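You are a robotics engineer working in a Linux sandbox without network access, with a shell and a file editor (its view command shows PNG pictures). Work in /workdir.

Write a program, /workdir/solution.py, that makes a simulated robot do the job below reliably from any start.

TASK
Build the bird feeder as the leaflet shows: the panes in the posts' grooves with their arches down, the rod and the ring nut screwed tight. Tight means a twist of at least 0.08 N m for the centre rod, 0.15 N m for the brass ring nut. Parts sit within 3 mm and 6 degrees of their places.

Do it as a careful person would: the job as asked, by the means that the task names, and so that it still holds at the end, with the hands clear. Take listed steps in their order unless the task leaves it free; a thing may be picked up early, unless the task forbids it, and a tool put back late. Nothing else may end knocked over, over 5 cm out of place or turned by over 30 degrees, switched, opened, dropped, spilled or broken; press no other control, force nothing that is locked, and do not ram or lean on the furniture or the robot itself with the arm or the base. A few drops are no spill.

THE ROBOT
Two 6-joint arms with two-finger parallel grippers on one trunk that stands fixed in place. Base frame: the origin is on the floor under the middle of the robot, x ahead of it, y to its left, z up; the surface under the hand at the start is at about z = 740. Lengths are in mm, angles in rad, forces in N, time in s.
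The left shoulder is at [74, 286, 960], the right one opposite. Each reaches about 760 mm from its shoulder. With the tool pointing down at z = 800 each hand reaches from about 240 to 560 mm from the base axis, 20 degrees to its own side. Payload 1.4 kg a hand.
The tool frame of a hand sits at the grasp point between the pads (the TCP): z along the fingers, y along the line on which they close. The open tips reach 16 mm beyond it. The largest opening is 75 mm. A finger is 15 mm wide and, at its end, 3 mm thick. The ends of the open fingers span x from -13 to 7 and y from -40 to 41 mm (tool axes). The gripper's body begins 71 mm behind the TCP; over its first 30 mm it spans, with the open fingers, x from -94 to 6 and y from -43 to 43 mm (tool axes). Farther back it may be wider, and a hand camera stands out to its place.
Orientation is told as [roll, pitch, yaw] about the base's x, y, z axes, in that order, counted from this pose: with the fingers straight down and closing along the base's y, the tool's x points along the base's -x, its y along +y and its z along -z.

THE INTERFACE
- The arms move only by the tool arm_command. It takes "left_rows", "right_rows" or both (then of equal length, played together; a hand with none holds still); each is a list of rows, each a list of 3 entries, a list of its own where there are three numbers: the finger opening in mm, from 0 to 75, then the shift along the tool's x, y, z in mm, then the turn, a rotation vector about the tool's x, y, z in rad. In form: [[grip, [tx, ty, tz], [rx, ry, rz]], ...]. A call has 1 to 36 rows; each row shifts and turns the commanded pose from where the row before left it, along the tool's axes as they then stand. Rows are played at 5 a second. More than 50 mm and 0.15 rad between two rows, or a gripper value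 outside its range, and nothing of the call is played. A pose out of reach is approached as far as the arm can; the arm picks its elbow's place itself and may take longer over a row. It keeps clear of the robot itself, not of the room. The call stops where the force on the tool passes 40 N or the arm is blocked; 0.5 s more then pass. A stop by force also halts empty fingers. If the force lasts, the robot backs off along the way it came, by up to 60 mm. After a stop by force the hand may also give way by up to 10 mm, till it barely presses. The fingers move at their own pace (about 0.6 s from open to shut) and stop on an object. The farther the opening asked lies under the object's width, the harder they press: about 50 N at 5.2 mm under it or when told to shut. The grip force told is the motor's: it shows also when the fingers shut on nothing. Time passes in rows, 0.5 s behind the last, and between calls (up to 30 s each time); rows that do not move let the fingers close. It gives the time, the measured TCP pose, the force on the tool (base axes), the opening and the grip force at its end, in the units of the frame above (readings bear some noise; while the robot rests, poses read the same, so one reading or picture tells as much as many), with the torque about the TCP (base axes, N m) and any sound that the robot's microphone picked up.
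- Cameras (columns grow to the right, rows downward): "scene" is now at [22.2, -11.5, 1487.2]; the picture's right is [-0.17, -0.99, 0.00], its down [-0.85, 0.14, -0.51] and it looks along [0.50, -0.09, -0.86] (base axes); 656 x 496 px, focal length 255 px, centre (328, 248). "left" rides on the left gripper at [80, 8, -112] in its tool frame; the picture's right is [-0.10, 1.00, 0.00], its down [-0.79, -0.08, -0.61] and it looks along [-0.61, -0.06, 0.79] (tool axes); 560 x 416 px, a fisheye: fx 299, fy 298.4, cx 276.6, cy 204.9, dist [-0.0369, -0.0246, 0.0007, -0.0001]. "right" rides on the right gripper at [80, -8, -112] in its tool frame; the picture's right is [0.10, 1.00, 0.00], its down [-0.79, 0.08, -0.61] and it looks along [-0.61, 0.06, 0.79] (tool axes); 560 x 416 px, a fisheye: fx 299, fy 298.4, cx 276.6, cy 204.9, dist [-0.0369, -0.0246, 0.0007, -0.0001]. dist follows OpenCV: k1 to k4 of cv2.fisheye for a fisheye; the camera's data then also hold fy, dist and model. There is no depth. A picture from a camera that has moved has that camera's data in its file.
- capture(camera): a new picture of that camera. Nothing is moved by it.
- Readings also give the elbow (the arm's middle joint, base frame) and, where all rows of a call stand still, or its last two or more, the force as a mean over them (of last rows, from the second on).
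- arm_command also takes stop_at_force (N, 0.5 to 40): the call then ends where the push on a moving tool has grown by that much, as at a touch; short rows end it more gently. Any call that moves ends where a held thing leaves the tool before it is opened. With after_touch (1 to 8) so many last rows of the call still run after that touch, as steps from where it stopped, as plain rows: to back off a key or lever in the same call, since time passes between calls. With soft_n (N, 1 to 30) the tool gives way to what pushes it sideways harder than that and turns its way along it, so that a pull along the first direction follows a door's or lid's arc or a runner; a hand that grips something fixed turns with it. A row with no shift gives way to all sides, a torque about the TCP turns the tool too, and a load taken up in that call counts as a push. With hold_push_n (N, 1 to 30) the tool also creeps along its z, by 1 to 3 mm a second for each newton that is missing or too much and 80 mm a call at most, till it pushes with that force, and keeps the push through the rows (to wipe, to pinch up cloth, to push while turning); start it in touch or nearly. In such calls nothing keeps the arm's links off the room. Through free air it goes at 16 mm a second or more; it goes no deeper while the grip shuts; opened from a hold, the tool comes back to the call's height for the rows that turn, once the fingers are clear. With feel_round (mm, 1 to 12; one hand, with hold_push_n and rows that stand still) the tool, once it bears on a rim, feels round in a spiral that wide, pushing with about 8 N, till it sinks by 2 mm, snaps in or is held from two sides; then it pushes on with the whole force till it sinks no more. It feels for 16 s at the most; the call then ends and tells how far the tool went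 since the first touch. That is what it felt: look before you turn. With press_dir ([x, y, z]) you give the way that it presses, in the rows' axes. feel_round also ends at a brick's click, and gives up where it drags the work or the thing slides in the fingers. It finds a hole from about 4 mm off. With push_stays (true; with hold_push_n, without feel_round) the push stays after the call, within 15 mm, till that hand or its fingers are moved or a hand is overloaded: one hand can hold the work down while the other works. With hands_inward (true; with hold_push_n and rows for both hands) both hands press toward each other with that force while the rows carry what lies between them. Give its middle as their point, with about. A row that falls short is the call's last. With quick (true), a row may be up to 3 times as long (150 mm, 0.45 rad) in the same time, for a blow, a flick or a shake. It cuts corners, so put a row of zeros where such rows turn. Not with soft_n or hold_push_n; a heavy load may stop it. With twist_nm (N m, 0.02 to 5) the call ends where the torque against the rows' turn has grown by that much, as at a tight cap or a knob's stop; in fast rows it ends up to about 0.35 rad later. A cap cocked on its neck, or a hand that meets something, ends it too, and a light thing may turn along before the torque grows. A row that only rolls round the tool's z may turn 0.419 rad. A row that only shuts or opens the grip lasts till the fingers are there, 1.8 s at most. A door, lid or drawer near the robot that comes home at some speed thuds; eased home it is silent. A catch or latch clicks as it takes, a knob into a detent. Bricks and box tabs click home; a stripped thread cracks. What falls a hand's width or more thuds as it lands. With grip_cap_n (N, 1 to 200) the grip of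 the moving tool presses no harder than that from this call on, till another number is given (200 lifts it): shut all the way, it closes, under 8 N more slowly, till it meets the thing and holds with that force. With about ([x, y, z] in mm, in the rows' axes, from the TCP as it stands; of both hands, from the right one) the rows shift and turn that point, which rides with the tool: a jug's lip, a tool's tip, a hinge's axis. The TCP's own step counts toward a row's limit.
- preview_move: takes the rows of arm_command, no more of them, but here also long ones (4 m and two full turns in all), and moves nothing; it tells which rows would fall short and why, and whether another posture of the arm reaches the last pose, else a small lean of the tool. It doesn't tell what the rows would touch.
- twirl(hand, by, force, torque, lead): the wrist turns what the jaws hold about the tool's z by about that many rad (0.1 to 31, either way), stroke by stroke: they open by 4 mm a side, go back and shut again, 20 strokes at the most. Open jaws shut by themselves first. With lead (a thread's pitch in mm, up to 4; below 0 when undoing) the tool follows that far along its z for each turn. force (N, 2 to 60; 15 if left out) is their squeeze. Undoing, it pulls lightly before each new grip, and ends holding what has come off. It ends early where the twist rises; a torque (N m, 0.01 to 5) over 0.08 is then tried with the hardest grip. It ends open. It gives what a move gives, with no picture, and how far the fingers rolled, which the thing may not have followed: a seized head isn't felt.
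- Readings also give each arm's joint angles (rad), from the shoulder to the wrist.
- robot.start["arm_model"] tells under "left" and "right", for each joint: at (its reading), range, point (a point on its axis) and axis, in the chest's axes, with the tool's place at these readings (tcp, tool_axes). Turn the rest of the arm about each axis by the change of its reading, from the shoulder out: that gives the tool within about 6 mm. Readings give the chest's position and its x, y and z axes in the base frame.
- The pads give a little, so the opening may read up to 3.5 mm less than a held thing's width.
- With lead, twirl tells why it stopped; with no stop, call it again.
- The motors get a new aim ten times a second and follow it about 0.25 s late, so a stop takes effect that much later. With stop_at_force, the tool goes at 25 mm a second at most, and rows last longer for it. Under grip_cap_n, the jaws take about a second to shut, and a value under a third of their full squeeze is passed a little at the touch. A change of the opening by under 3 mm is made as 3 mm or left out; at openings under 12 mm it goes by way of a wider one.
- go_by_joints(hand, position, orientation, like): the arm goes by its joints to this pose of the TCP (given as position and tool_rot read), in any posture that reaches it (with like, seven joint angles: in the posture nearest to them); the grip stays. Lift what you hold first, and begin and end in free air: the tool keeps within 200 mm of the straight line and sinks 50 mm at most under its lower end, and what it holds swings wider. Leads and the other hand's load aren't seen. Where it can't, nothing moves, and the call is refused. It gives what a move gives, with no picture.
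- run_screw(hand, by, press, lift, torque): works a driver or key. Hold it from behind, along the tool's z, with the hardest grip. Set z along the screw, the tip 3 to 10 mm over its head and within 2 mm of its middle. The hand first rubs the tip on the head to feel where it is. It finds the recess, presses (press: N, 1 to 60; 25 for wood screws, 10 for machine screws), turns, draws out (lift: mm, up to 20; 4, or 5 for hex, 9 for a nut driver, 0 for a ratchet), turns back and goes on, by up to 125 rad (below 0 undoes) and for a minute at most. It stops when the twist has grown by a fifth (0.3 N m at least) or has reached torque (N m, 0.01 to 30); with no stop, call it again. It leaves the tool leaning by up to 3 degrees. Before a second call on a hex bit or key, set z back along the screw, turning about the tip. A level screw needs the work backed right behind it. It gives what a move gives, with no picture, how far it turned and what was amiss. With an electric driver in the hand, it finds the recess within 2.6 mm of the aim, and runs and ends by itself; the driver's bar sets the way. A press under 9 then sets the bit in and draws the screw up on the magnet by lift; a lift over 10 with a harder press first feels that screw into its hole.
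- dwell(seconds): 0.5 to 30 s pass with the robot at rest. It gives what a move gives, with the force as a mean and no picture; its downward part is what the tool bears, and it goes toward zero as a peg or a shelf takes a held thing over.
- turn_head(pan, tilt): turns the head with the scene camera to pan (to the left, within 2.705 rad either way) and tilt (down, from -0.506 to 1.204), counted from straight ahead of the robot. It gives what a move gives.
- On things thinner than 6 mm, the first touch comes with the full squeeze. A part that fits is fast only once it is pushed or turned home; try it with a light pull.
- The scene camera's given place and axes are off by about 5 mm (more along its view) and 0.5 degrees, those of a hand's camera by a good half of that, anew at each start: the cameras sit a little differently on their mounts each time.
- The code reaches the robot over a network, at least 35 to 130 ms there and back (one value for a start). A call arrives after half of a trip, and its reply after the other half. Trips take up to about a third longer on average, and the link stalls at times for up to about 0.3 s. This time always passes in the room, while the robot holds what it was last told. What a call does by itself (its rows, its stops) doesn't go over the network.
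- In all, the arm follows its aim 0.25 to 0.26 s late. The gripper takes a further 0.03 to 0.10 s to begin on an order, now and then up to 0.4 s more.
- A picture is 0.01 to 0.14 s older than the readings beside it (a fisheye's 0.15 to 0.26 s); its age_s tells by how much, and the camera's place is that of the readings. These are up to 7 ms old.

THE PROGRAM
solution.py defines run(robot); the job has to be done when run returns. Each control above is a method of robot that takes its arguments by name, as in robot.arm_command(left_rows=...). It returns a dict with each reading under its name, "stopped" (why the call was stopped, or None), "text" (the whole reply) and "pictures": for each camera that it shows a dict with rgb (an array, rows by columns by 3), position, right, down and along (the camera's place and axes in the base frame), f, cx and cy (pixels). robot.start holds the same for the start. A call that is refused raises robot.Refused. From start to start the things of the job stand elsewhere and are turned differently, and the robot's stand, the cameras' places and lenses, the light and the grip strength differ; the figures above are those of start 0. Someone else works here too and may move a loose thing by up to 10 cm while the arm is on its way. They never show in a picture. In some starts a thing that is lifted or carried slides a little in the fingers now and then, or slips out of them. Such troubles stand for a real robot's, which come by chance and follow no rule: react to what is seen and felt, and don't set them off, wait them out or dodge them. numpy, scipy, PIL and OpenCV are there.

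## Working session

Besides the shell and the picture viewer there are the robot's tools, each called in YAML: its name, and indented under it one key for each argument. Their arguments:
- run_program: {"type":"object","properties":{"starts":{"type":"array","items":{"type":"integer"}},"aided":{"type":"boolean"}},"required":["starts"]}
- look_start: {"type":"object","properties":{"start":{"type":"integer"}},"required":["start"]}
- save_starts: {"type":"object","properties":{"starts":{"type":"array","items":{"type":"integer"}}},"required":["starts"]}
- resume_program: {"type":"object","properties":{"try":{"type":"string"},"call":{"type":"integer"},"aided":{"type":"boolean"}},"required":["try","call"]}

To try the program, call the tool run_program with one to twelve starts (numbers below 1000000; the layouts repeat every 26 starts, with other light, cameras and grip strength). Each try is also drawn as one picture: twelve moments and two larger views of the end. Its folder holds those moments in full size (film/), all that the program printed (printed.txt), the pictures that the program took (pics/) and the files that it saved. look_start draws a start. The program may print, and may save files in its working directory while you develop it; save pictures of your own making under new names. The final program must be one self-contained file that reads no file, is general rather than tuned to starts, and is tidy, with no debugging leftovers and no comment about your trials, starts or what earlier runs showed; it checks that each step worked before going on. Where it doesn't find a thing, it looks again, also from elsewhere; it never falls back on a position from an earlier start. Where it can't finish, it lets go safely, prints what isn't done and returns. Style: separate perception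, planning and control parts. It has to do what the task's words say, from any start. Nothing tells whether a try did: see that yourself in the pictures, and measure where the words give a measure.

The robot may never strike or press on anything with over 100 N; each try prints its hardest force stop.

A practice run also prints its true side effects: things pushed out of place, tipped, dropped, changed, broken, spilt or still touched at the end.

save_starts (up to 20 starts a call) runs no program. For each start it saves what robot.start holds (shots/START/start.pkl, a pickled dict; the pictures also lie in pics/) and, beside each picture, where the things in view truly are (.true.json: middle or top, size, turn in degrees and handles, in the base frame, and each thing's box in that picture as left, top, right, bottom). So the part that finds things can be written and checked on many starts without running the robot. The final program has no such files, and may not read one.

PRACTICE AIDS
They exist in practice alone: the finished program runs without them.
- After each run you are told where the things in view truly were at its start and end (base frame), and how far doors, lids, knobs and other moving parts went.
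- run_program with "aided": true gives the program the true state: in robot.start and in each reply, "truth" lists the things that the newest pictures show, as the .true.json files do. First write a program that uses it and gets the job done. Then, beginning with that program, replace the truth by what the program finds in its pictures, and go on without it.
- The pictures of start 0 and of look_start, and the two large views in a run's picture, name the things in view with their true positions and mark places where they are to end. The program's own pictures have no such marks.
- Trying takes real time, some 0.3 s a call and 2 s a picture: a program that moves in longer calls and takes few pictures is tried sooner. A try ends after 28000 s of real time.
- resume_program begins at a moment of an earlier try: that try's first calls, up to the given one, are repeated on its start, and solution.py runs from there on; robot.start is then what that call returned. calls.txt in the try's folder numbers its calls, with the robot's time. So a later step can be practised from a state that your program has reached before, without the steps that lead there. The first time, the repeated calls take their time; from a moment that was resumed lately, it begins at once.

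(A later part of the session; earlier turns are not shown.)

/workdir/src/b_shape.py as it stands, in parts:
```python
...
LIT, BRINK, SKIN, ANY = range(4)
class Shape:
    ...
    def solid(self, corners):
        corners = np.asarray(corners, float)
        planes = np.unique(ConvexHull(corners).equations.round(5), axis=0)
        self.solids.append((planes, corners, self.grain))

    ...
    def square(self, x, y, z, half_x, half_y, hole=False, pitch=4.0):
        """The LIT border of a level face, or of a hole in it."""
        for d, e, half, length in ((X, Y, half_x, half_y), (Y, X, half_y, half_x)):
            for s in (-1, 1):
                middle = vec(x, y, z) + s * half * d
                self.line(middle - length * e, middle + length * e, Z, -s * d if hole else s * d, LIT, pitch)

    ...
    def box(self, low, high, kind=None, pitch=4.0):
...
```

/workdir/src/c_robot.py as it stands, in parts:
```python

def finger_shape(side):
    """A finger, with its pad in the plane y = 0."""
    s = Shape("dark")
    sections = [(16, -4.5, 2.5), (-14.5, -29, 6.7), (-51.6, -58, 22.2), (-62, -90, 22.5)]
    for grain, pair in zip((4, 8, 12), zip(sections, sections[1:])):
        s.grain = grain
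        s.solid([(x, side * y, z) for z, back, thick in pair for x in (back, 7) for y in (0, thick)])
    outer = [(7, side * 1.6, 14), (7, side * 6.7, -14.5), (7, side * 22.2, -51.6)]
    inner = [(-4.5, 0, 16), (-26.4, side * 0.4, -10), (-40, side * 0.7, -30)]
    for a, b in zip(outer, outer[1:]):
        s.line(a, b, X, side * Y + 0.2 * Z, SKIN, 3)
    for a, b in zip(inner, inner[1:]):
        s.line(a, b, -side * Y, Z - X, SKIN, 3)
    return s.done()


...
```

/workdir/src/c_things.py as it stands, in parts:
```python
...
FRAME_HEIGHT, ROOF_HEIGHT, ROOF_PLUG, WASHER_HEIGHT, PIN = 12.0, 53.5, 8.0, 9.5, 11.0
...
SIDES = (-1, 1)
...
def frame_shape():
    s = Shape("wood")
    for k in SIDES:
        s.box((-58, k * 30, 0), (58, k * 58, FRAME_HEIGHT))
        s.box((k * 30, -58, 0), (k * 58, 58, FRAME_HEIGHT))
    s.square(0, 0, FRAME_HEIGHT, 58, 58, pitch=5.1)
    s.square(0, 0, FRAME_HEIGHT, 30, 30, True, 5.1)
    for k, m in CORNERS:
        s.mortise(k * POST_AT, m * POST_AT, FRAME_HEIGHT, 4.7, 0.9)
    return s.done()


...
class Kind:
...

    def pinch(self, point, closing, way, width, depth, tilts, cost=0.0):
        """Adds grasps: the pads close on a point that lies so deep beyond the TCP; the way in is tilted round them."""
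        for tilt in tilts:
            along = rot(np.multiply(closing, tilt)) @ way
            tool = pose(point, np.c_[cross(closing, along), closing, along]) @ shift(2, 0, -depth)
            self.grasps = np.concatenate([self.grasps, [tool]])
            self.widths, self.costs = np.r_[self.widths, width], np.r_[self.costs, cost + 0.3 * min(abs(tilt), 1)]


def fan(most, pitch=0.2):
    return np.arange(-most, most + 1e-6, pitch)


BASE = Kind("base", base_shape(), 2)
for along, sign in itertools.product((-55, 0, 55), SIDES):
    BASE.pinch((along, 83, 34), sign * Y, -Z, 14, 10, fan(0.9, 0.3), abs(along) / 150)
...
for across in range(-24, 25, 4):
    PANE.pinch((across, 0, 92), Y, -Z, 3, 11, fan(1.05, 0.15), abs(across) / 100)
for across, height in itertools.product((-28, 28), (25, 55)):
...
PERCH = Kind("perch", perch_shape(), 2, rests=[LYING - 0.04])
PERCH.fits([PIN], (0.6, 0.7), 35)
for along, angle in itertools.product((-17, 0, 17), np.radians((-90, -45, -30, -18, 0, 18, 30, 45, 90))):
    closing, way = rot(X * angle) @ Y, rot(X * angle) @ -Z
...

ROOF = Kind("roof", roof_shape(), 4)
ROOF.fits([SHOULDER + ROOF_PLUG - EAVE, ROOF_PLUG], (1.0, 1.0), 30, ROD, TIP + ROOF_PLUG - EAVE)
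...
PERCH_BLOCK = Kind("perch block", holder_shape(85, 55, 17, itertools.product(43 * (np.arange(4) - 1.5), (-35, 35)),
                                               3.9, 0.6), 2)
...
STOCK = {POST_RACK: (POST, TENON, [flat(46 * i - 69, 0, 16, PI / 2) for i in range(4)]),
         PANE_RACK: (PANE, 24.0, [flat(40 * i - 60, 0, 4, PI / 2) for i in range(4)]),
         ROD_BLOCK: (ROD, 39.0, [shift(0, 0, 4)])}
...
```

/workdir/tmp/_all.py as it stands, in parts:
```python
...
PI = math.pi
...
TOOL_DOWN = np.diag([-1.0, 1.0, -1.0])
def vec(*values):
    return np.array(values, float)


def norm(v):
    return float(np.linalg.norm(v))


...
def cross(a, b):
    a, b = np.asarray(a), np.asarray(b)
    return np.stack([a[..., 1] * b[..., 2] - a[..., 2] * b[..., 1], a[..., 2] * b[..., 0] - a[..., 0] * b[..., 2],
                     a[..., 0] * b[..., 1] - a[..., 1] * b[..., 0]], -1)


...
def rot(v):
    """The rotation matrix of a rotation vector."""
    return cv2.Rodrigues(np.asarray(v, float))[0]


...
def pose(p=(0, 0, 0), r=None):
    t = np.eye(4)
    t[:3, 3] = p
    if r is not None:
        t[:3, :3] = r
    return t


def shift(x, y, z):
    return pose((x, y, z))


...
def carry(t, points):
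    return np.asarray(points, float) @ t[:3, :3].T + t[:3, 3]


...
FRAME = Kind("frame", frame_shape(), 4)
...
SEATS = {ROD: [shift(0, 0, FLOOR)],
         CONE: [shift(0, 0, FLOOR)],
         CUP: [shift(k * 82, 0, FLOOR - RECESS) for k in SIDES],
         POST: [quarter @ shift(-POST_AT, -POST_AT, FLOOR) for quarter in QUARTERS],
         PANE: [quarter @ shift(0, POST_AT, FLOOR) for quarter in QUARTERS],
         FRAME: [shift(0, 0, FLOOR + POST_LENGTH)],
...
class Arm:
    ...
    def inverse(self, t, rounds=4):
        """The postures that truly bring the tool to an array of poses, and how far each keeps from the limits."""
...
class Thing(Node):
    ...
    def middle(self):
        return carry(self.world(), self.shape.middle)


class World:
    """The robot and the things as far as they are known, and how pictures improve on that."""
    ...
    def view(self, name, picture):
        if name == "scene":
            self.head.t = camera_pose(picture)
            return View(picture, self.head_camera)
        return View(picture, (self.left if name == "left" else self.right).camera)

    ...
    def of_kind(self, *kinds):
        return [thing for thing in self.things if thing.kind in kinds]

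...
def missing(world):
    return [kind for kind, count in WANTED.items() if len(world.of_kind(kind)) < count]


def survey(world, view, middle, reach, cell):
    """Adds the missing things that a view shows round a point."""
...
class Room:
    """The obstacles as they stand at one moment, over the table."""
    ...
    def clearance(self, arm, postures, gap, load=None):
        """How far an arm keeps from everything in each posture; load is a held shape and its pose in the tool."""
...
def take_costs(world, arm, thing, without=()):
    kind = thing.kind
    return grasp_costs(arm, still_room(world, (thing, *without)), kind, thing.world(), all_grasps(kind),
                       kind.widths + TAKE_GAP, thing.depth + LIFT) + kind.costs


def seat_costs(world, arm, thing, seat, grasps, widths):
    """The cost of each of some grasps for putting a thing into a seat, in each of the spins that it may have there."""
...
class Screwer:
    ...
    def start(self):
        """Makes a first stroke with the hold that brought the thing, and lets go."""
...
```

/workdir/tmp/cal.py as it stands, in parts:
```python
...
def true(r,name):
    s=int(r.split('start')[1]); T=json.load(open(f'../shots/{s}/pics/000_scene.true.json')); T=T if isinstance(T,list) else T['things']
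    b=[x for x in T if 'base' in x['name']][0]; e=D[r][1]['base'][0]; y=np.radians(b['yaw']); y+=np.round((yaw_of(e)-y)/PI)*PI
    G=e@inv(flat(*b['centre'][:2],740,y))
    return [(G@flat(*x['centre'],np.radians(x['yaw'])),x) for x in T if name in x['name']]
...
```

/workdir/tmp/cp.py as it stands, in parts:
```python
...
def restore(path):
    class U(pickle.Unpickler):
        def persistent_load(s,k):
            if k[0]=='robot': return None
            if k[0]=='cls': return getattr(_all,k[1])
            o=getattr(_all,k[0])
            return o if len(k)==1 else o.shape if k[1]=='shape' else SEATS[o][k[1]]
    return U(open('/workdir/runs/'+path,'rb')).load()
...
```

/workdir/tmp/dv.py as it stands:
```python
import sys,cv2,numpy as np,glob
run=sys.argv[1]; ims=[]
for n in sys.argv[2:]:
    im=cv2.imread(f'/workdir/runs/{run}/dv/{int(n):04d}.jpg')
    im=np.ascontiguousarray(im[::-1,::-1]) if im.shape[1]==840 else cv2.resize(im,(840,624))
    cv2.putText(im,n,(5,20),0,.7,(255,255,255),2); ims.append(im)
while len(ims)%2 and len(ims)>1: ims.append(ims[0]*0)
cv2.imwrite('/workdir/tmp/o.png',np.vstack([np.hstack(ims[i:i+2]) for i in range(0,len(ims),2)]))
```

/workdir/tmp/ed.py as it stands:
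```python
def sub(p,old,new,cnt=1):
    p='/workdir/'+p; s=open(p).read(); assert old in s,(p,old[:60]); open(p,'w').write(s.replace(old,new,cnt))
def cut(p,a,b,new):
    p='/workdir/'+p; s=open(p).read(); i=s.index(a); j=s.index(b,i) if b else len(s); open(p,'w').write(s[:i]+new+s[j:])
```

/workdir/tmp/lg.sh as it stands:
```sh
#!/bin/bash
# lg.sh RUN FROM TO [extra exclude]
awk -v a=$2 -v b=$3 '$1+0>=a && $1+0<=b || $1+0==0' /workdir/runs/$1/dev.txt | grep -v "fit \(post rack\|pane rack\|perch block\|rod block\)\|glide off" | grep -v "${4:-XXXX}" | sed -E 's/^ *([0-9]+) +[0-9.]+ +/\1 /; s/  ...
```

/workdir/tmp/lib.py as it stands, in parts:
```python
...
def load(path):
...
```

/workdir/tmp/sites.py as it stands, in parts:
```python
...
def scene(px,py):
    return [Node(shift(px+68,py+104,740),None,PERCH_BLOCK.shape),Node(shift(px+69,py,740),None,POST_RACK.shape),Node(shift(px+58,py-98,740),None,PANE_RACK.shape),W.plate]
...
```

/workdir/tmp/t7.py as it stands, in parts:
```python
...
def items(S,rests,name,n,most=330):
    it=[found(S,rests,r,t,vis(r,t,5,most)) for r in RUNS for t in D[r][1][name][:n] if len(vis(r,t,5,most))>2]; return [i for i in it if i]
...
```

```bash
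cd /workdir; grep -n "CHECKPOINT\|probe\|-> False\|leans" runs/019_start0/dev.txt | cut -c1-110; tmp/lg.sh 019_start0 595 620 | tail -40
```

```text
59: 452  899.9   probe 100.00
138: 471  916.1  CHECKPOINT pane
139: 471  916.1  leans [0.0, 0.004, 0.005, 0.0]
218: 495  963.5   probe 100.00
312: 514  979.8  CHECKPOINT pane
313: 514  979.8  leans [0.001, 0.002, 0.006, 0.0]
398: 544 1039.4   probe 100.00
484: 563 1054.9  CHECKPOINT pane
485: 563 1054.9  leans [0.022, 0.002, 0.006, 0.003]
548: 582 1092.3   probe 100.00
630: 601 1108.9  CHECKPOINT pane
631: 601 1108.9  leans [0.022, 0.002, 0.006, 0.005]
602 close_on left[44 17 20]z[0 0 -1] frame
604 fit frame L n177 sh0.90 su3 d[-0.4 0.6 0.1][5 2 -5]
607 grip (0,200.00) left tcp[392.8 283.9 758.5] gap27.2 F 50.2 M 0.01 -0.04
609 fit frame L n154 sh0.90 su0 d[-0.1 -0.4 0.1][1 8 -4]
609 hand_over left [0.29 0.4 1.96 -0.06 1.4 0.5 ] right[-26 44 13]z[0.78 -0 -0.62]
610 close_on right[-26 44 13]z[0.78 -0 -0.62] frame
612 fit base R n100 sh0.89 su1 d[-0 -0.3 0.3][0 -1 -1]
612 TROUBLE the frame wasn't seen in front of the fingers
612 Traceback (most recent call last):
 File "solution.py", line 2580, in run
 try: script(job,resumed)
 ~~~~~~^^^^^^^^^^^^^
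 File "solution.py", line 2590, in script
 job.install(kind); save(job,kind.name)
 ~~~~~~~~~~~^^^^^^
 File "solution.py", line 2501, in g
 try: r=f(self,*a,**k)
 ~^^^^^^^^^^^^^
 File "solution.py", line 2456, in install
 arm, seat, goal = self.bring(kind)
 ~~~~~~~~~~^^^^^^
 File "solution.py", line 2501, in g
 try: r=f(self,*a,**k)
 ~^^^^^^^^^^^^^
 File "solution.py", line 2451, in bring
 self.hands.hand_over(arm, *over[1:])
 ~~~~~~~~~~~~~~~~~~~~^^^^^^^^^^^^^^^^
 File "solution.py", line 2501, in g
 try: r=f(self,*a,**k)
 ~^^^^^^^^^^^^^
 File "solution.py", line 2133, in hand_over
 self.close_on(hold, thing)
 ~~~~~~~~~~~~~^^^^^^^^^^^^^
 File "solution.py", line 2501, in g
 try: r=f(self,*a,**k)
 ~^^^^^^^^^^^^^
 File "solution.py", line 2102, in close_on
 raise Trouble("the %s wasn't seen in front of the fingers" % thing.name)
<run_path>.Trouble: the frame wasn't seen in front of the fingers
```

```bash
cd /workdir; python3 tmp/dv.py 019_start0 601 604 609 612
```

```text
(no output)
```

View /workdir/tmp/o.png

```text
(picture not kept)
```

```bash
cd /workdir; cat src/b_shape.py; cd tmp; cat > t1.py <<'E'
from cp import *
job=restore('019_start0/cp0601.pkl'); W=job.world
K=FRAME; th=W.of_kind(K)[0]
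for seat in SEATS[K]:
  for arm in W.arms:
    c=seat_costs(W,arm,th,seat,K.grasps,K.widths).min(0)
    o=np.argsort(c+K.costs)[:8]
    print(arm.name,np.isfinite(c).sum(),[(K.grasps[i][[1,2],3].round().tolist(),float(round(K.grasps[i][1,2],2)),float(round(c[i],1))) for i in o if np.isfinite(c[i])])
    t=take_costs(W,arm,th).min(0); print(' take',np.isfinite(t).sum(),(t+c).min())
E
python3 t1.py
```

```text
# ======================================================================================================================
# Shapes
# ======================================================================================================================

LIT, BRINK, SKIN, ANY = range(4)


class Shape:
    """A thing's convex solids (for hiding and for collisions) and the edges by which it is found in pictures.

    A LIT edge borders a face that is brighter than what lies beyond it; so does a BRINK, which shows only while the
    next face is turned away. A SKIN edge is an outline with the thing's colour inside, an ANY edge one of any contrast.
    """

    def __init__(self, colour, grain=8.0):
        self.colour, self.grain = colour, grain
        self.solids, self.rounds, self._edges = [], [], []

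    def solid(self, corners):
        corners = np.asarray(corners, float)
        planes = np.unique(ConvexHull(corners).equations.round(5), axis=0)
        self.solids.append((planes, corners, self.grain))

    def line(self, a, b, face, other, kind, pitch=4.0):
        """An edge from a to b between a face and another, both given by their normals."""
        a, b = np.asarray(a, float), np.asarray(b, float)
        n = max(2, round(norm(b - a) / pitch))
        margin = min(0.3, 1.5 / norm(b - a))
        for s in np.linspace(margin, 1 - margin, n):
            self._edges.append(np.r_[a + s * (b - a), unit(b - a), unit(face), unit(other), kind])

    def square(self, x, y, z, half_x, half_y, hole=False, pitch=4.0):
        """The LIT border of a level face, or of a hole in it."""
        for d, e, half, length in ((X, Y, half_x, half_y), (Y, X, half_y, half_x)):
            for s in (-1, 1):
                middle = vec(x, y, z) + s * half * d
                self.line(middle - length * e, middle + length * e, Z, -s * d if hole else s * d, LIT, pitch)

    def mortise(self, x, y, z, half, chamfer):
        """A square hole with a chamfer in a level face."""
        for (d, e), s in itertools.product(((X, Y), (Y, X)), (-1, 1)):
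            low, high = vec(x, y, z - chamfer) + s * half * d, vec(x, y, z) + s * (half + chamfer) * d
            self.line(low - half * e, low + half * e, Z - s * d, -s * d, LIT, 2.4)
            self.line(high - half * e, high + half * e, Z, Z - s * d, BRINK, 2.4)

    def bore(self, t, radius, chamfer=0.0):
        """A round hole in the face that looks along the z of pose t."""
        if chamfer:
            self.circle(t @ shift(0, 0, -chamfer), radius, (-1, 1), (-1, 0), LIT)
            self.circle(t, radius + chamfer, (0, 1), (-1, 1), BRINK)
        else:
            self.circle(t, radius, (0, 1), (-1, 0), LIT)

    def circle(self, t, radius, face, other, kind):
        """A circle round the z of pose t between two faces, their normals given outward and along z."""
        for a in np.linspace(0, 2 * PI, int(np.clip(radius * 2.2 + 0.37, 12, 48)), endpoint=False):
            axes = np.array([t[:3, :3] @ vec(math.cos(a), math.sin(a), 0), t[:3, 2]])
            self._edges.append(np.r_[t[:3, 3] + radius * axes[0], cross(axes[1], axes[0]), unit(face @ axes),
                                     unit(other @ axes), kind])

    def box(self, low, high, kind=None, pitch=4.0):
        ends = np.sort(np.array([low, high], float), 0)
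        self.solid(list(itertools.product(*ends.T)))
        if kind is None:
            return
        for i, j, k in ((0, 1, 2), (1, 2, 0), (2, 0, 1)):
            for sj, sk in itertools.product((0, 1), (0, 1)):
                a, b = ends.copy()
                a[j] = b[j] = ends[sj, j]
                a[k] = b[k] = ends[sk, k]
                self.line(a, b, np.eye(3)[j] * (2 * sj - 1), np.eye(3)[k] * (2 * sk - 1), kind, pitch)

    def cone(self, t, z0, r0, z1, r1, kind=SKIN, ends=(True, True)):
        """A cylinder or a frustum round the z of pose t."""
        a = np.linspace(0, 2 * PI, 12, endpoint=False)
        self.solid(carry(t, np.vstack([np.c_[r * np.cos(a), r * np.sin(a), np.full(12, z)]
                                       for z, r in ((z0, r0), (z1, r1))])))
        if kind is None:
            return
        self.rounds.append((t, z0, r0, z1, r1, kind))
        for shown, z, r, face in zip(ends, (z0, z1), (r0, r1), (-1, 1)):
            if shown:
                self.circle(t @ shift(0, 0, z), r, (0, face), (1, (r0 - r1) / (z1 - z0)), kind)

    def done(self):
        self.edges = np.array(self._edges).reshape(-1, 13)
        corners = np.vstack([solid[1] for solid in self.solids])
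        self.low, self.high = corners.min(0), corners.max(0)
        self.middle = (self.low + self.high) / 2
        self.radius = float(np.linalg.norm(corners - self.middle, axis=1).max())
        most = max(len(solid[0]) for solid in self.solids)
        self.planes = np.array([np.vstack([p] + [p[:1]] * (most - len(p))) for p, _, _ in self.solids])
        self.corners = corners
        return self

    def beads(self):
        """Small balls (x, y, z, radius) spread over the surface; they stand for the shape when it is moved."""
        beads = []
        for _, corners, grain in self.solids:
            points = [corners]
            for a, b, c in corners[ConvexHull(corners).simplices]:
                n = math.ceil(2 * max(norm(b - a), norm(c - a), norm(c - b)) / grain)
                u, v = np.triu_indices(n + 1)
                points.append(a + np.outer(u / n, b - a) + np.outer(1 - v / n, c - a))
            points = np.vstack(points)
            points = points[np.unique(np.floor(points / grain), axis=0, return_index=True)[1]]
            beads.append(np.c_[points, np.full(len(points), 0.35 * grain)])
        return np.vstack(beads)

    def outline(self, eye):
        """The edges that face an eye: their points, the directions along, outward and off the surface, and kinds."""
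        e = self.edges
        sight = unit(eye - e[:, :3])
        face, other = (e[:, 6:9] * sight).sum(1), (e[:, 9:12] * sight).sum(1)
        lit = e[:, 12:] <= BRINK
        shown = np.choose(np.minimum(e[:, 12], 2).astype(int), [face > 0.2, (face > 0.2) & (other < 0), face * other < 0])
        outward = unit(np.where(lit, e[:, 9:12] - e[:, 6:9] * (e[:, 6:9] * e[:, 9:12]).sum(1, keepdims=True),
                                e[:, 6:9] + e[:, 9:12]))
        rows = [np.c_[e[:, :6], outward, np.where(lit, 2 * e[:, 6:9], 0.3 * outward), e[:, 12]][shown]]
        for t, z0, r0, z1, r1, kind in self.rounds:
            x, y, z = carry(inv(t), eye)
            cosine = (r0 + (r1 - r0) * (z - z0) / (z1 - z0)) / (math.hypot(x, y) + 1e-9)
            if abs(cosine) > 0.97:
                continue
            length = math.hypot(z1 - z0, r1 - r0)
            margin = min(0.3, 1.5 / length)
            s = np.linspace(margin, 1 - margin, max(2, round(length / 3)))[:, None]
            for side in (-1, 1):
                a = math.atan2(y, x) + side * math.acos(cosine)
                out = vec(math.cos(a), math.sin(a), 0)
                p0, p1 = carry(t, [out * r0 + Z * z0, out * r1 + Z * z1])
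                out = unit(t[:3, :3] @ (out + Z * (r0 - r1) / (z1 - z0)))
                rest = np.r_[unit(p1 - p0), out, 0.3 * out, kind]
                rows.append(np.c_[p0 + s * (p1 - p0), np.tile(rest, (len(s), 1))])
        rows = np.vstack(rows)
        return rows[:, :3], rows[:, 3:6], rows[:, 6:9], rows[:, 9:12], rows[:, 12].astype(int)

    def hides(self, eye, points, swell=0.0):
        """Which points the solids hide from an eye (all in the shape's frame)."""
        normals, offsets = self.planes[..., :3], self.planes[..., 3]
        start = (normals @ eye + offsets - swell)[..., None]
        slope = normals @ (points - eye).T
        with np.errstate(divide="ignore", invalid="ignore"):
            s = -start / slope
        enter = np.where(slope < 0, s, -np.inf).max(1)
        leave = np.where(slope >= 0, s, np.inf).min(1)
        return ((enter < leave) & (enter < 1) & (leave > 0)).any(0)

    def distance(self, points):
        """A lower bound of each point's distance from the solids (in the shape's frame)."""
        return (self.planes[..., :3] @ points.T + self.planes[..., 3:]).max(1).min(0)
left 27 [([-11.0, 13.0], 0.78, 0.4), ([11.0, 13.0], -0.78, 0.4), ([25.0, 15.0], -0.68, 0.4), ([-25.0, 15.0], 0.68, 0.4), ([-26.0, 13.0], 0.78, 0.4), ([26.0, 13.0], -0.78, 0.4), ([-10.0, 15.0], 0.68, 0.8), ([10.0, 15.0], -0.68, 0.8)]
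 take 28 inf
right 40 [([-11.0, 13.0], 0.78, 0.4), ([11.0, 13.0], -0.78, 0.5), ([-25.0, 15.0], 0.68, 0.4), ([25.0, 15.0], -0.68, 0.4), ([-26.0, 13.0], 0.78, 0.4), ([26.0, 13.0], -0.78, 0.5), ([5.0, 19.0], -0.56, 0.7), ([18.0, 19.0], -0.43, 0.7)]
 take 0 inf
```

```bash
cd /workdir; cat > tmp/e.py <<'E'
from ed import *
cut('src/c_things.py','    def pinch(self','def fan(','''    def pinch(self, point, closing, way, width, depth, tilts, cost=0.0):
        """Adds grasps: the pads close on a point that lies so deep beyond the TCP.

        The way in is tilted round the closing line, and the fingertips never reach farther than without a tilt.
        """
        way = np.asarray(way, float)
        for tilt in tilts:
            along = rot(np.multiply(closing, tilt)) @ way
            tool = pose(point, np.c_[cross(closing, along), closing, along]) @ shift(3 - 0.4 * depth, 0, -depth)
            excess = ((carry(tool, FINGERTIP) - point) @ way).max() - (FINGERTIP[0][2] - depth)
            self.grasps = np.concatenate([self.grasps, [pose(-max(excess, 0) * way) @ tool]])
            self.widths, self.costs = np.r_[self.widths, width], np.r_[self.costs, cost + 0.3 * min(abs(tilt), 1)]


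''')
sub('src/c_robot.py','''def finger_shape(side):''','''FINGERTIP = ((-4.5, 0, 16), (7, 0, 16))


def finger_shape(side):''')
sub('src/c_things.py','''    s.square(0, 0, FRAME_HEIGHT, 58, 58, pitch=5.1)
''','''    s.edges_of_box((-58, -58, 0), (58, 58, FRAME_HEIGHT), SKIN, 8.3)
    s.square(0, 0, FRAME_HEIGHT, 58, 58, pitch=6.1)
''')
cut('src/b_shape.py','    def box(self','        for i, j, k in','''    def box(self, low, high, kind=None, pitch=4.0):
        self.solid(list(itertools.product(*zip(low, high))))
        if kind is not None:
            self.edges_of_box(low, high, kind, pitch)

    def edges_of_box(self, low, high, kind, pitch):
        ends = np.sort(np.array([low, high], float), 0)
''')
sub('src/c_things.py','PANE.pinch((across, 0, 92), Y','PANE.pinch((across, 0, 89), Y')
E
cd tmp; python3 e.py; cat ed.py; cat > s3.py <<'E'
from lib import *
import json
rng=np.random.default_rng(0)
def world_of(s):
    st=pickle.load(open(f'/workdir/shots/{s}/start.pkl','rb')); W=World(st)
    survey(W,W.view('scene',st['pictures']['scene']),vec(500,0,740),1000,2.5); return W
if __name__=='__main__':
  for s in range(20):
    W=world_of(s); out=[]
    for th in W.things:
        if th.kind in STOCK or th.kind in (BASE,PERCH_BLOCK): continue
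        c=min(take_costs(W,a,th,[W.base]+[o for o in W.of_kind(th.kind) if o.parent and o.middle()[0]<th.middle()[0]]).min() for a in W.arms)
        r=min(norm((th.middle()-a.foot)[:2]) for a in W.arms)
        if c>2.5: out.append(f'{th.name}{th.middle()[:2].round()} r{r:.0f} {c:.1f}')
    print(s,[k.name for k in missing(W)],'; '.join(out),flush=True)
E
python3 s3.py
```

```text
def sub(p,old,new,cnt=1):
    p='/workdir/'+p; s=open(p).read(); assert old in s,(p,old[:60]); open(p,'w').write(s.replace(old,new,cnt))
def cut(p,a,b,new):
    p='/workdir/'+p; s=open(p).read(); i=s.index(a); j=s.index(b,i) if b else len(s); open(p,'w').write(s[:i]+new+s[j:])
0 ['rod block', 'roof', 'cup', 'washer', 'nut'] perch[ 689. -288.] r629 inf; perch[ 691. -178.] r643 inf; rod[ 809. -563.] r794 inf
1 ['cup', 'washer'] roof[371. 621.] r447 2.7; perch[666.  -5.] r674 inf
2 ['washer', 'nut'] perch[ 690. -293.] r630 inf
3 ['cup', 'nut'] perch[735. -83.] r709 inf
4 ['rod block', 'cup', 'nut'] perch[ 676. -127.] r640 inf; perch[ 746. -162.] r699 inf; rod[ 803. -657.] r825 inf
5 ['roof', 'cup', 'washer'] cone[ 581. -465.] r546 inf; perch[684.  38.] r676 inf
6 ['roof', 'washer', 'nut'] perch[ 727. -169.] r680 inf; perch[433. 426.] r394 inf
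7 ['perch', 'cup', 'washer'] roof[468. 457.] r437 inf
8 ['cup', 'washer'] 
9 ['post rack', 'pane rack', 'frame', 'cup', 'nut', 'post', 'pane'] roof[364. 464.] r345 inf; perch[621.  37.] r619 inf; perch[ 732. -119.] r696 inf
10 ['cup', 'nut'] perch[ 798. -259.] r739 inf; perch[ 624. -442.] r582 inf
11 ['roof', 'cup', 'washer'] perch[478. 551.] r488 inf
12 ['frame', 'washer', 'nut'] pane[ 584. -308.] r524 inf; perch[668.  98.] r640 inf; perch[756. -89.] r727 inf
13 [] perch[ 650. -221.] r596 inf; perch[652. -17.] r656 2.9; perch[ 654. -380.] r599 inf
14 ['cup', 'nut'] perch[ 582. -120.] r552 inf; perch[ 695. -374.] r639 inf; perch[ 750. -226.] r694 inf
15 ['nut'] 
16 [] nut[628. 356.] r571 inf
17 ['nut'] perch[ 681. -166.] r635 inf; perch[687.   5.] r693 inf
18 [] perch[699.  39.] r690 inf; perch[ 680. -148.] r639 inf; perch[631. 662.] r676 inf
19 ['rod block', 'cup', 'washer', 'nut'] perch[ 658. -122.] r624 inf; rod[ 336. -595.] r404 inf
```

```bash
cd /workdir/tmp; cat > t1.py <<'E'
from s3 import *
W=world_of(13); a=W.right; print(a.foot,a.low,a.high)
room=Room([W.plate])
for flip in (0,1):
  for roll in (0,.3,.6):
    row=[]
    for tilt in (0,.2,.4,.5,.6,.7,.8,.9,1.0):
        rs=np.arange(400,800,5.)
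        R=rot(Y*-tilt)@TOOL_DOWN@rot(Z*(PI*flip+roll))
        t=np.array([pose((a.foot[0]+r,a.foot[1],740),R) for r in rs])
        low=min(carry(t[0],[(x,y,16) for x in (-4.5,7) for y in (-12,12)])[:,2]); t[:,2,3]+=742.5-low
        q,m=a.inverse(t); ok=m>0.03; c=room.clearance(a,q,24)
        tip=carry(t[0],vec(1,0,13))[0]-t[0,0,3]
        row.append(f'{(rs[ok].max()+tip) if ok.any() else 0:4.0f}/{c[ok][-1] if ok.any() else 0:4.1f}')
    print(flip,roll,*row)
E
python3 t1.py
```

```text
[  60.1 -300.1  919. ] [-2.583 -1.536  0.035 -1.536  0.035 -2.059] [3.019 2.059 2.7   1.536 3.107 2.059]
0 0  484/ 1.5  537/ 1.5  589/ 1.5  610/ 1.5  637/ 1.5  658/ 1.5  684/ 1.5  700/ 1.5  720/-5.0
0 0.3  484/ 1.5  537/ 1.4  589/ 1.2  615/ 1.1  637/ 1.1  663/ 1.0  684/ 1.0  705/ 0.9  720/-3.3
0 0.6  494/ 1.5  542/ 1.2  594/ 1.0  621/ 0.8  642/ 0.7  663/ 0.6  689/ 0.5  705/ 0.4  720/ 0.3
1 0    0/ 0.0    0/ 0.0    0/ 0.0    0/ 0.0    0/ 0.0    0/ 0.0    0/ 0.0    0/ 0.0    0/ 0.0
1 0.3    0/ 0.0    0/ 0.0    0/ 0.0    0/ 0.0    0/ 0.0    0/ 0.0    0/ 0.0    0/ 0.0    0/ 0.0
1 0.6    0/ 0.0    0/ 0.0    0/ 0.0    0/ 0.0    0/ 0.0    0/ 0.0    0/ 0.0    0/ 0.0    0/ 0.0
```

```bash
cd /workdir/tmp; python3 - <<'E'
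import json,glob,numpy as np
d=json.load(open(glob.glob('/workdir/shots/10/pics/*scene.true.json')[0])); print(json.dumps(d)[:700])
for s in range(20):
    seen={}
    for f in glob.glob(f'/workdir/shots/{s}/pics/*.true.json'):
        d=json.load(open(f)); d=d['things'] if isinstance(d,dict) and 'things' in d else d
        for t in d:
            m=t.get('middle')
            if m: seen[(t['name'],tuple(m))]=t
    out=[]
    for (n,m),t in seen.items():
        r=min(np.hypot(m[0]-60,m[1]-k*300) for k in (-1,1))
        if r>600 and -800<m[1]<800 and any(w in n for w in ('perch','cup','cone','washer','nut','roof','frame','rod','pane','post')): out.append(f"{n.split()[-1]}{[int(x) for x in m]} r{r:.0f} t{t.get('turn',t.get('turned'))}")
    print(s,'; '.join(out))
E
```

```text
{"time_s": 0.0, "things": [{"name": "feeder base", "centre": [539.0, -44.0, 759.0], "size": [240.0, 180.0, 39.0], "yaw": 85.0, "tilt": 0, "foot_top_z": [740.0, 779.0], "box": [297, 188, 371, 240]}, {"name": "seed cone", "centre": [677.0, -559.0, 759.0], "size": [62.0, 62.0, 38.0], "yaw": 52.0, "tilt": 0, "foot_top_z": [740.0, 778.0], "box": [461, 170, 478, 186]}, {"name": "grooved post", "centre": [416.0, -366.0, 806.0], "size": [16.0, 16.0, 120.0], "yaw": 90.0, "tilt": 0, "foot_top_z": [746.0, 866.0], "box": [434, 221, 453, 244]}, {"name": "feeder pane", "centre": [414.0, -464.0, 793.0], "size": [80.0, 3.0, 98.0], "yaw": -90.0, "tilt": 2, "foot_top_z": [744.0, 842.0], "box": [456, 225, 495,
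0 
1 
2 
3 
4 
5 
6 
7 
8 
9 
10 
11 
12 
13 
14 
15 
16 
17 
18 
19 
```

```bash
cd /workdir/tmp; python3 - <<'E'
import json,glob,numpy as np
for s in range(20):
    seen={}
    for f in glob.glob(f'/workdir/shots/{s}/pics/*.true.json'):
        for t in json.load(open(f))['things']:
            m=t.get('centre')
            if m: seen[(t['name'],tuple(m))]=t
    out=[]
    for (n,m),t in seen.items():
        k=-1 if m[1]<0 else 1
        r=np.hypot(m[0]-60,m[1]-k*300); h=np.degrees(np.arctan2(m[1]-k*300,m[0]-60))
        if r>620 and -800<m[1]<800 and any(w in n for w in ('perch','cup','cone','washer','nut','roof','frame','rod','pane','post')): out.append(f"{n.split()[-1]}{[int(x) for x in m[:2]]} r{r:.0f}"+(f" rel{(t['yaw']-h+180)%360-180:.0f}" if 'perch' in n or 'nut' in n else ''))
    print(s,'; '.join(out))
E
cat > t1.py <<'E'
from s3 import *
W=world_of(13); a=W.right
room=Room([W.plate])
for roll in (0.6,.9,1.2,1.57):
    row=[]
    for tilt in (.9,1.0,1.1,1.2,1.3):
        rs=np.arange(400,850,5.)
        R=rot(Y*-tilt)@TOOL_DOWN@rot(Z*(roll))
        t=np.array([pose((a.foot[0]+r,a.foot[1],740),R) for r in rs])
        low=min(carry(t[0],[(x,y,16) for x in (-4.5,7) for y in (-2.5,2.5)])[:,2]); t[:,2,3]+=742.5-low
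        q,m=a.inverse(t); ok=m>0.0; c=room.clearance(a,q,0)
        tip=carry(t[0],vec(1,0,13))[0]-t[0,0,3]
        row.append(f'{(rs[ok].max()+tip) if ok.any() else 0:4.0f}/{c[ok][-1] if ok.any() else 0:4.1f}')
    print(roll,*row)
E
python3 t1.py
```

```text
0 perch[686, -289] r626 rel101; perch[690, -180] r641 rel129; cup[692, 36] r685
1 perch[671, -7] r678 rel44; perch[657, 110] r627 rel2; cup[676, 174] r629
2 perch[688, -294] r628 rel-95
3 cone[713, -344] r654; perch[742, -83] r716 rel-88; perch[723, -208] r669 rel159
4 cone[732, -456] r690; perch[747, -164] r700 rel84; perch[678, -127] r642 rel-57
5 perch[679, 44] r670 rel-87; perch[687, -278] r627 rel-52
6 perch[722, -244] r664 rel9; perch[724, -169] r677 rel-136
7 perch[657, -119] r624 rel-19
8 
9 perch[732, -122] r695 rel-58
10 cone[677, -559] r669; perch[797, -257] r738 rel-96
11 perch[691, -139] r651 rel-5
12 perch[663, 96] r637 rel104; perch[751, -92] r722 rel105; cup[728, 76] r705
13 perch[652, -26] r652 rel96
14 perch[737, -221] r682 rel-83; perch[683, -365] r626 rel105
15 perch[640, -65] r626 rel-64
16 
17 perch[667, -165] r622 rel108; perch[669, 4] r677 rel62
18 perch[704, 35] r696 rel-22; perch[685, -152] r642 rel-56
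19 perch[688, -473] r651 rel46; perch[669, -127] r633 rel99; cup[648, 6] r657
0.6  705/ 1.5  725/ 1.0  736/-15.6  747/-32.2  752/-48.3
0.9  710/ 1.5  726/ 1.5  741/-1.7  747/-17.1  752/-32.8
1.2  720/ 1.5  731/ 1.5  741/ 1.5  752/-5.4  752/-14.0
1.57  725/ 1.5  736/ 1.5  747/ 0.8  752/-8.0  753/-16.7
```

```bash
cd /workdir/tmp; cat > e.py <<'E'
from ed import *
cut('src/c_things.py','for along, angle in itertools.product((-17, 0, 17)','ROOF = Kind','''for along, angle in itertools.product((-17, 0, 17), np.radians((-45, -30, -18, 0, 18, 30, 45))):
    PERCH.pinch((along, 0, 20), rot(X * angle) @ Y, rot(X * angle) @ -Z, 12, 10, fan(0.8), abs(along) / 100)
for side, roll in itertools.product(SIDES, (-0.15, 0, 0.15)):
    for along in (-45, -17, 0, 17, 45):
        PERCH.pinch((along, 0, 20), rot(X * roll) @ Z * side, rot(X * roll) @ -Y * side, 12, 13.5 + 8 * abs(roll),
                    fan(0.96, 0.16), abs(along) / 100 + 2 * abs(roll))
    for along, (height, width) in itertools.product((-35, 35), ((4, 10.3), (-7, 6))):
        for closing in (X, -X):
            PERCH.pinch((along, 0, height), rot(Z * roll) @ closing, rot(Z * roll) @ -Y * side, width, 13.5 + 8 * abs(roll),
                        fan(0.96, 0.16), 0.6 + 2 * abs(roll) + (height < 0))

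''')
E
python3 e.py; python3 -c "
from lib import *
print({k.name:len(k.grasps) for k in SEATS})"; time python3 s3.py
```

```text
{'rod': 68, 'cone': 21, 'cup': 17, 'post': 136, 'pane': 215, 'frame': 78, 'perch': 1203, 'roof': 36, 'washer': 17, 'nut': 67}
0 ['rod block', 'roof', 'cup', 'washer', 'nut'] rod[ 809. -563.] r794 inf
1 ['cup', 'washer'] roof[371. 621.] r447 2.7
2 ['washer', 'nut'] 
3 ['cup', 'nut'] perch[735. -83.] r709 inf
4 ['rod block', 'cup', 'nut'] perch[ 746. -162.] r699 2.9; rod[ 803. -657.] r825 inf
5 ['roof', 'cup', 'washer'] cone[ 581. -465.] r546 inf
6 ['roof', 'washer', 'nut'] perch[433. 426.] r394 2.7
7 ['perch', 'cup', 'washer'] roof[468. 457.] r437 inf
8 ['cup', 'washer'] 
9 ['post rack', 'pane rack', 'frame', 'cup', 'nut', 'post', 'pane'] roof[364. 464.] r345 inf; perch[ 732. -119.] r696 inf
10 ['cup', 'nut'] perch[ 798. -259.] r739 inf
11 ['roof', 'cup', 'washer'] perch[478. 551.] r488 3.3
12 ['frame', 'washer', 'nut'] pane[ 584. -308.] r524 inf; perch[756. -89.] r727 inf
13 [] 
14 ['cup', 'nut'] perch[ 750. -226.] r694 3.4
15 ['nut'] 
16 [] nut[628. 356.] r571 inf
17 ['nut'] perch[ 681. -166.] r635 inf
18 [] perch[631. 662.] r676 inf
19 ['rod block', 'cup', 'washer', 'nut'] rod[ 336. -595.] r404 inf
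real	1m14.803s
user	1m40.194s
sys	0m1.835s
```

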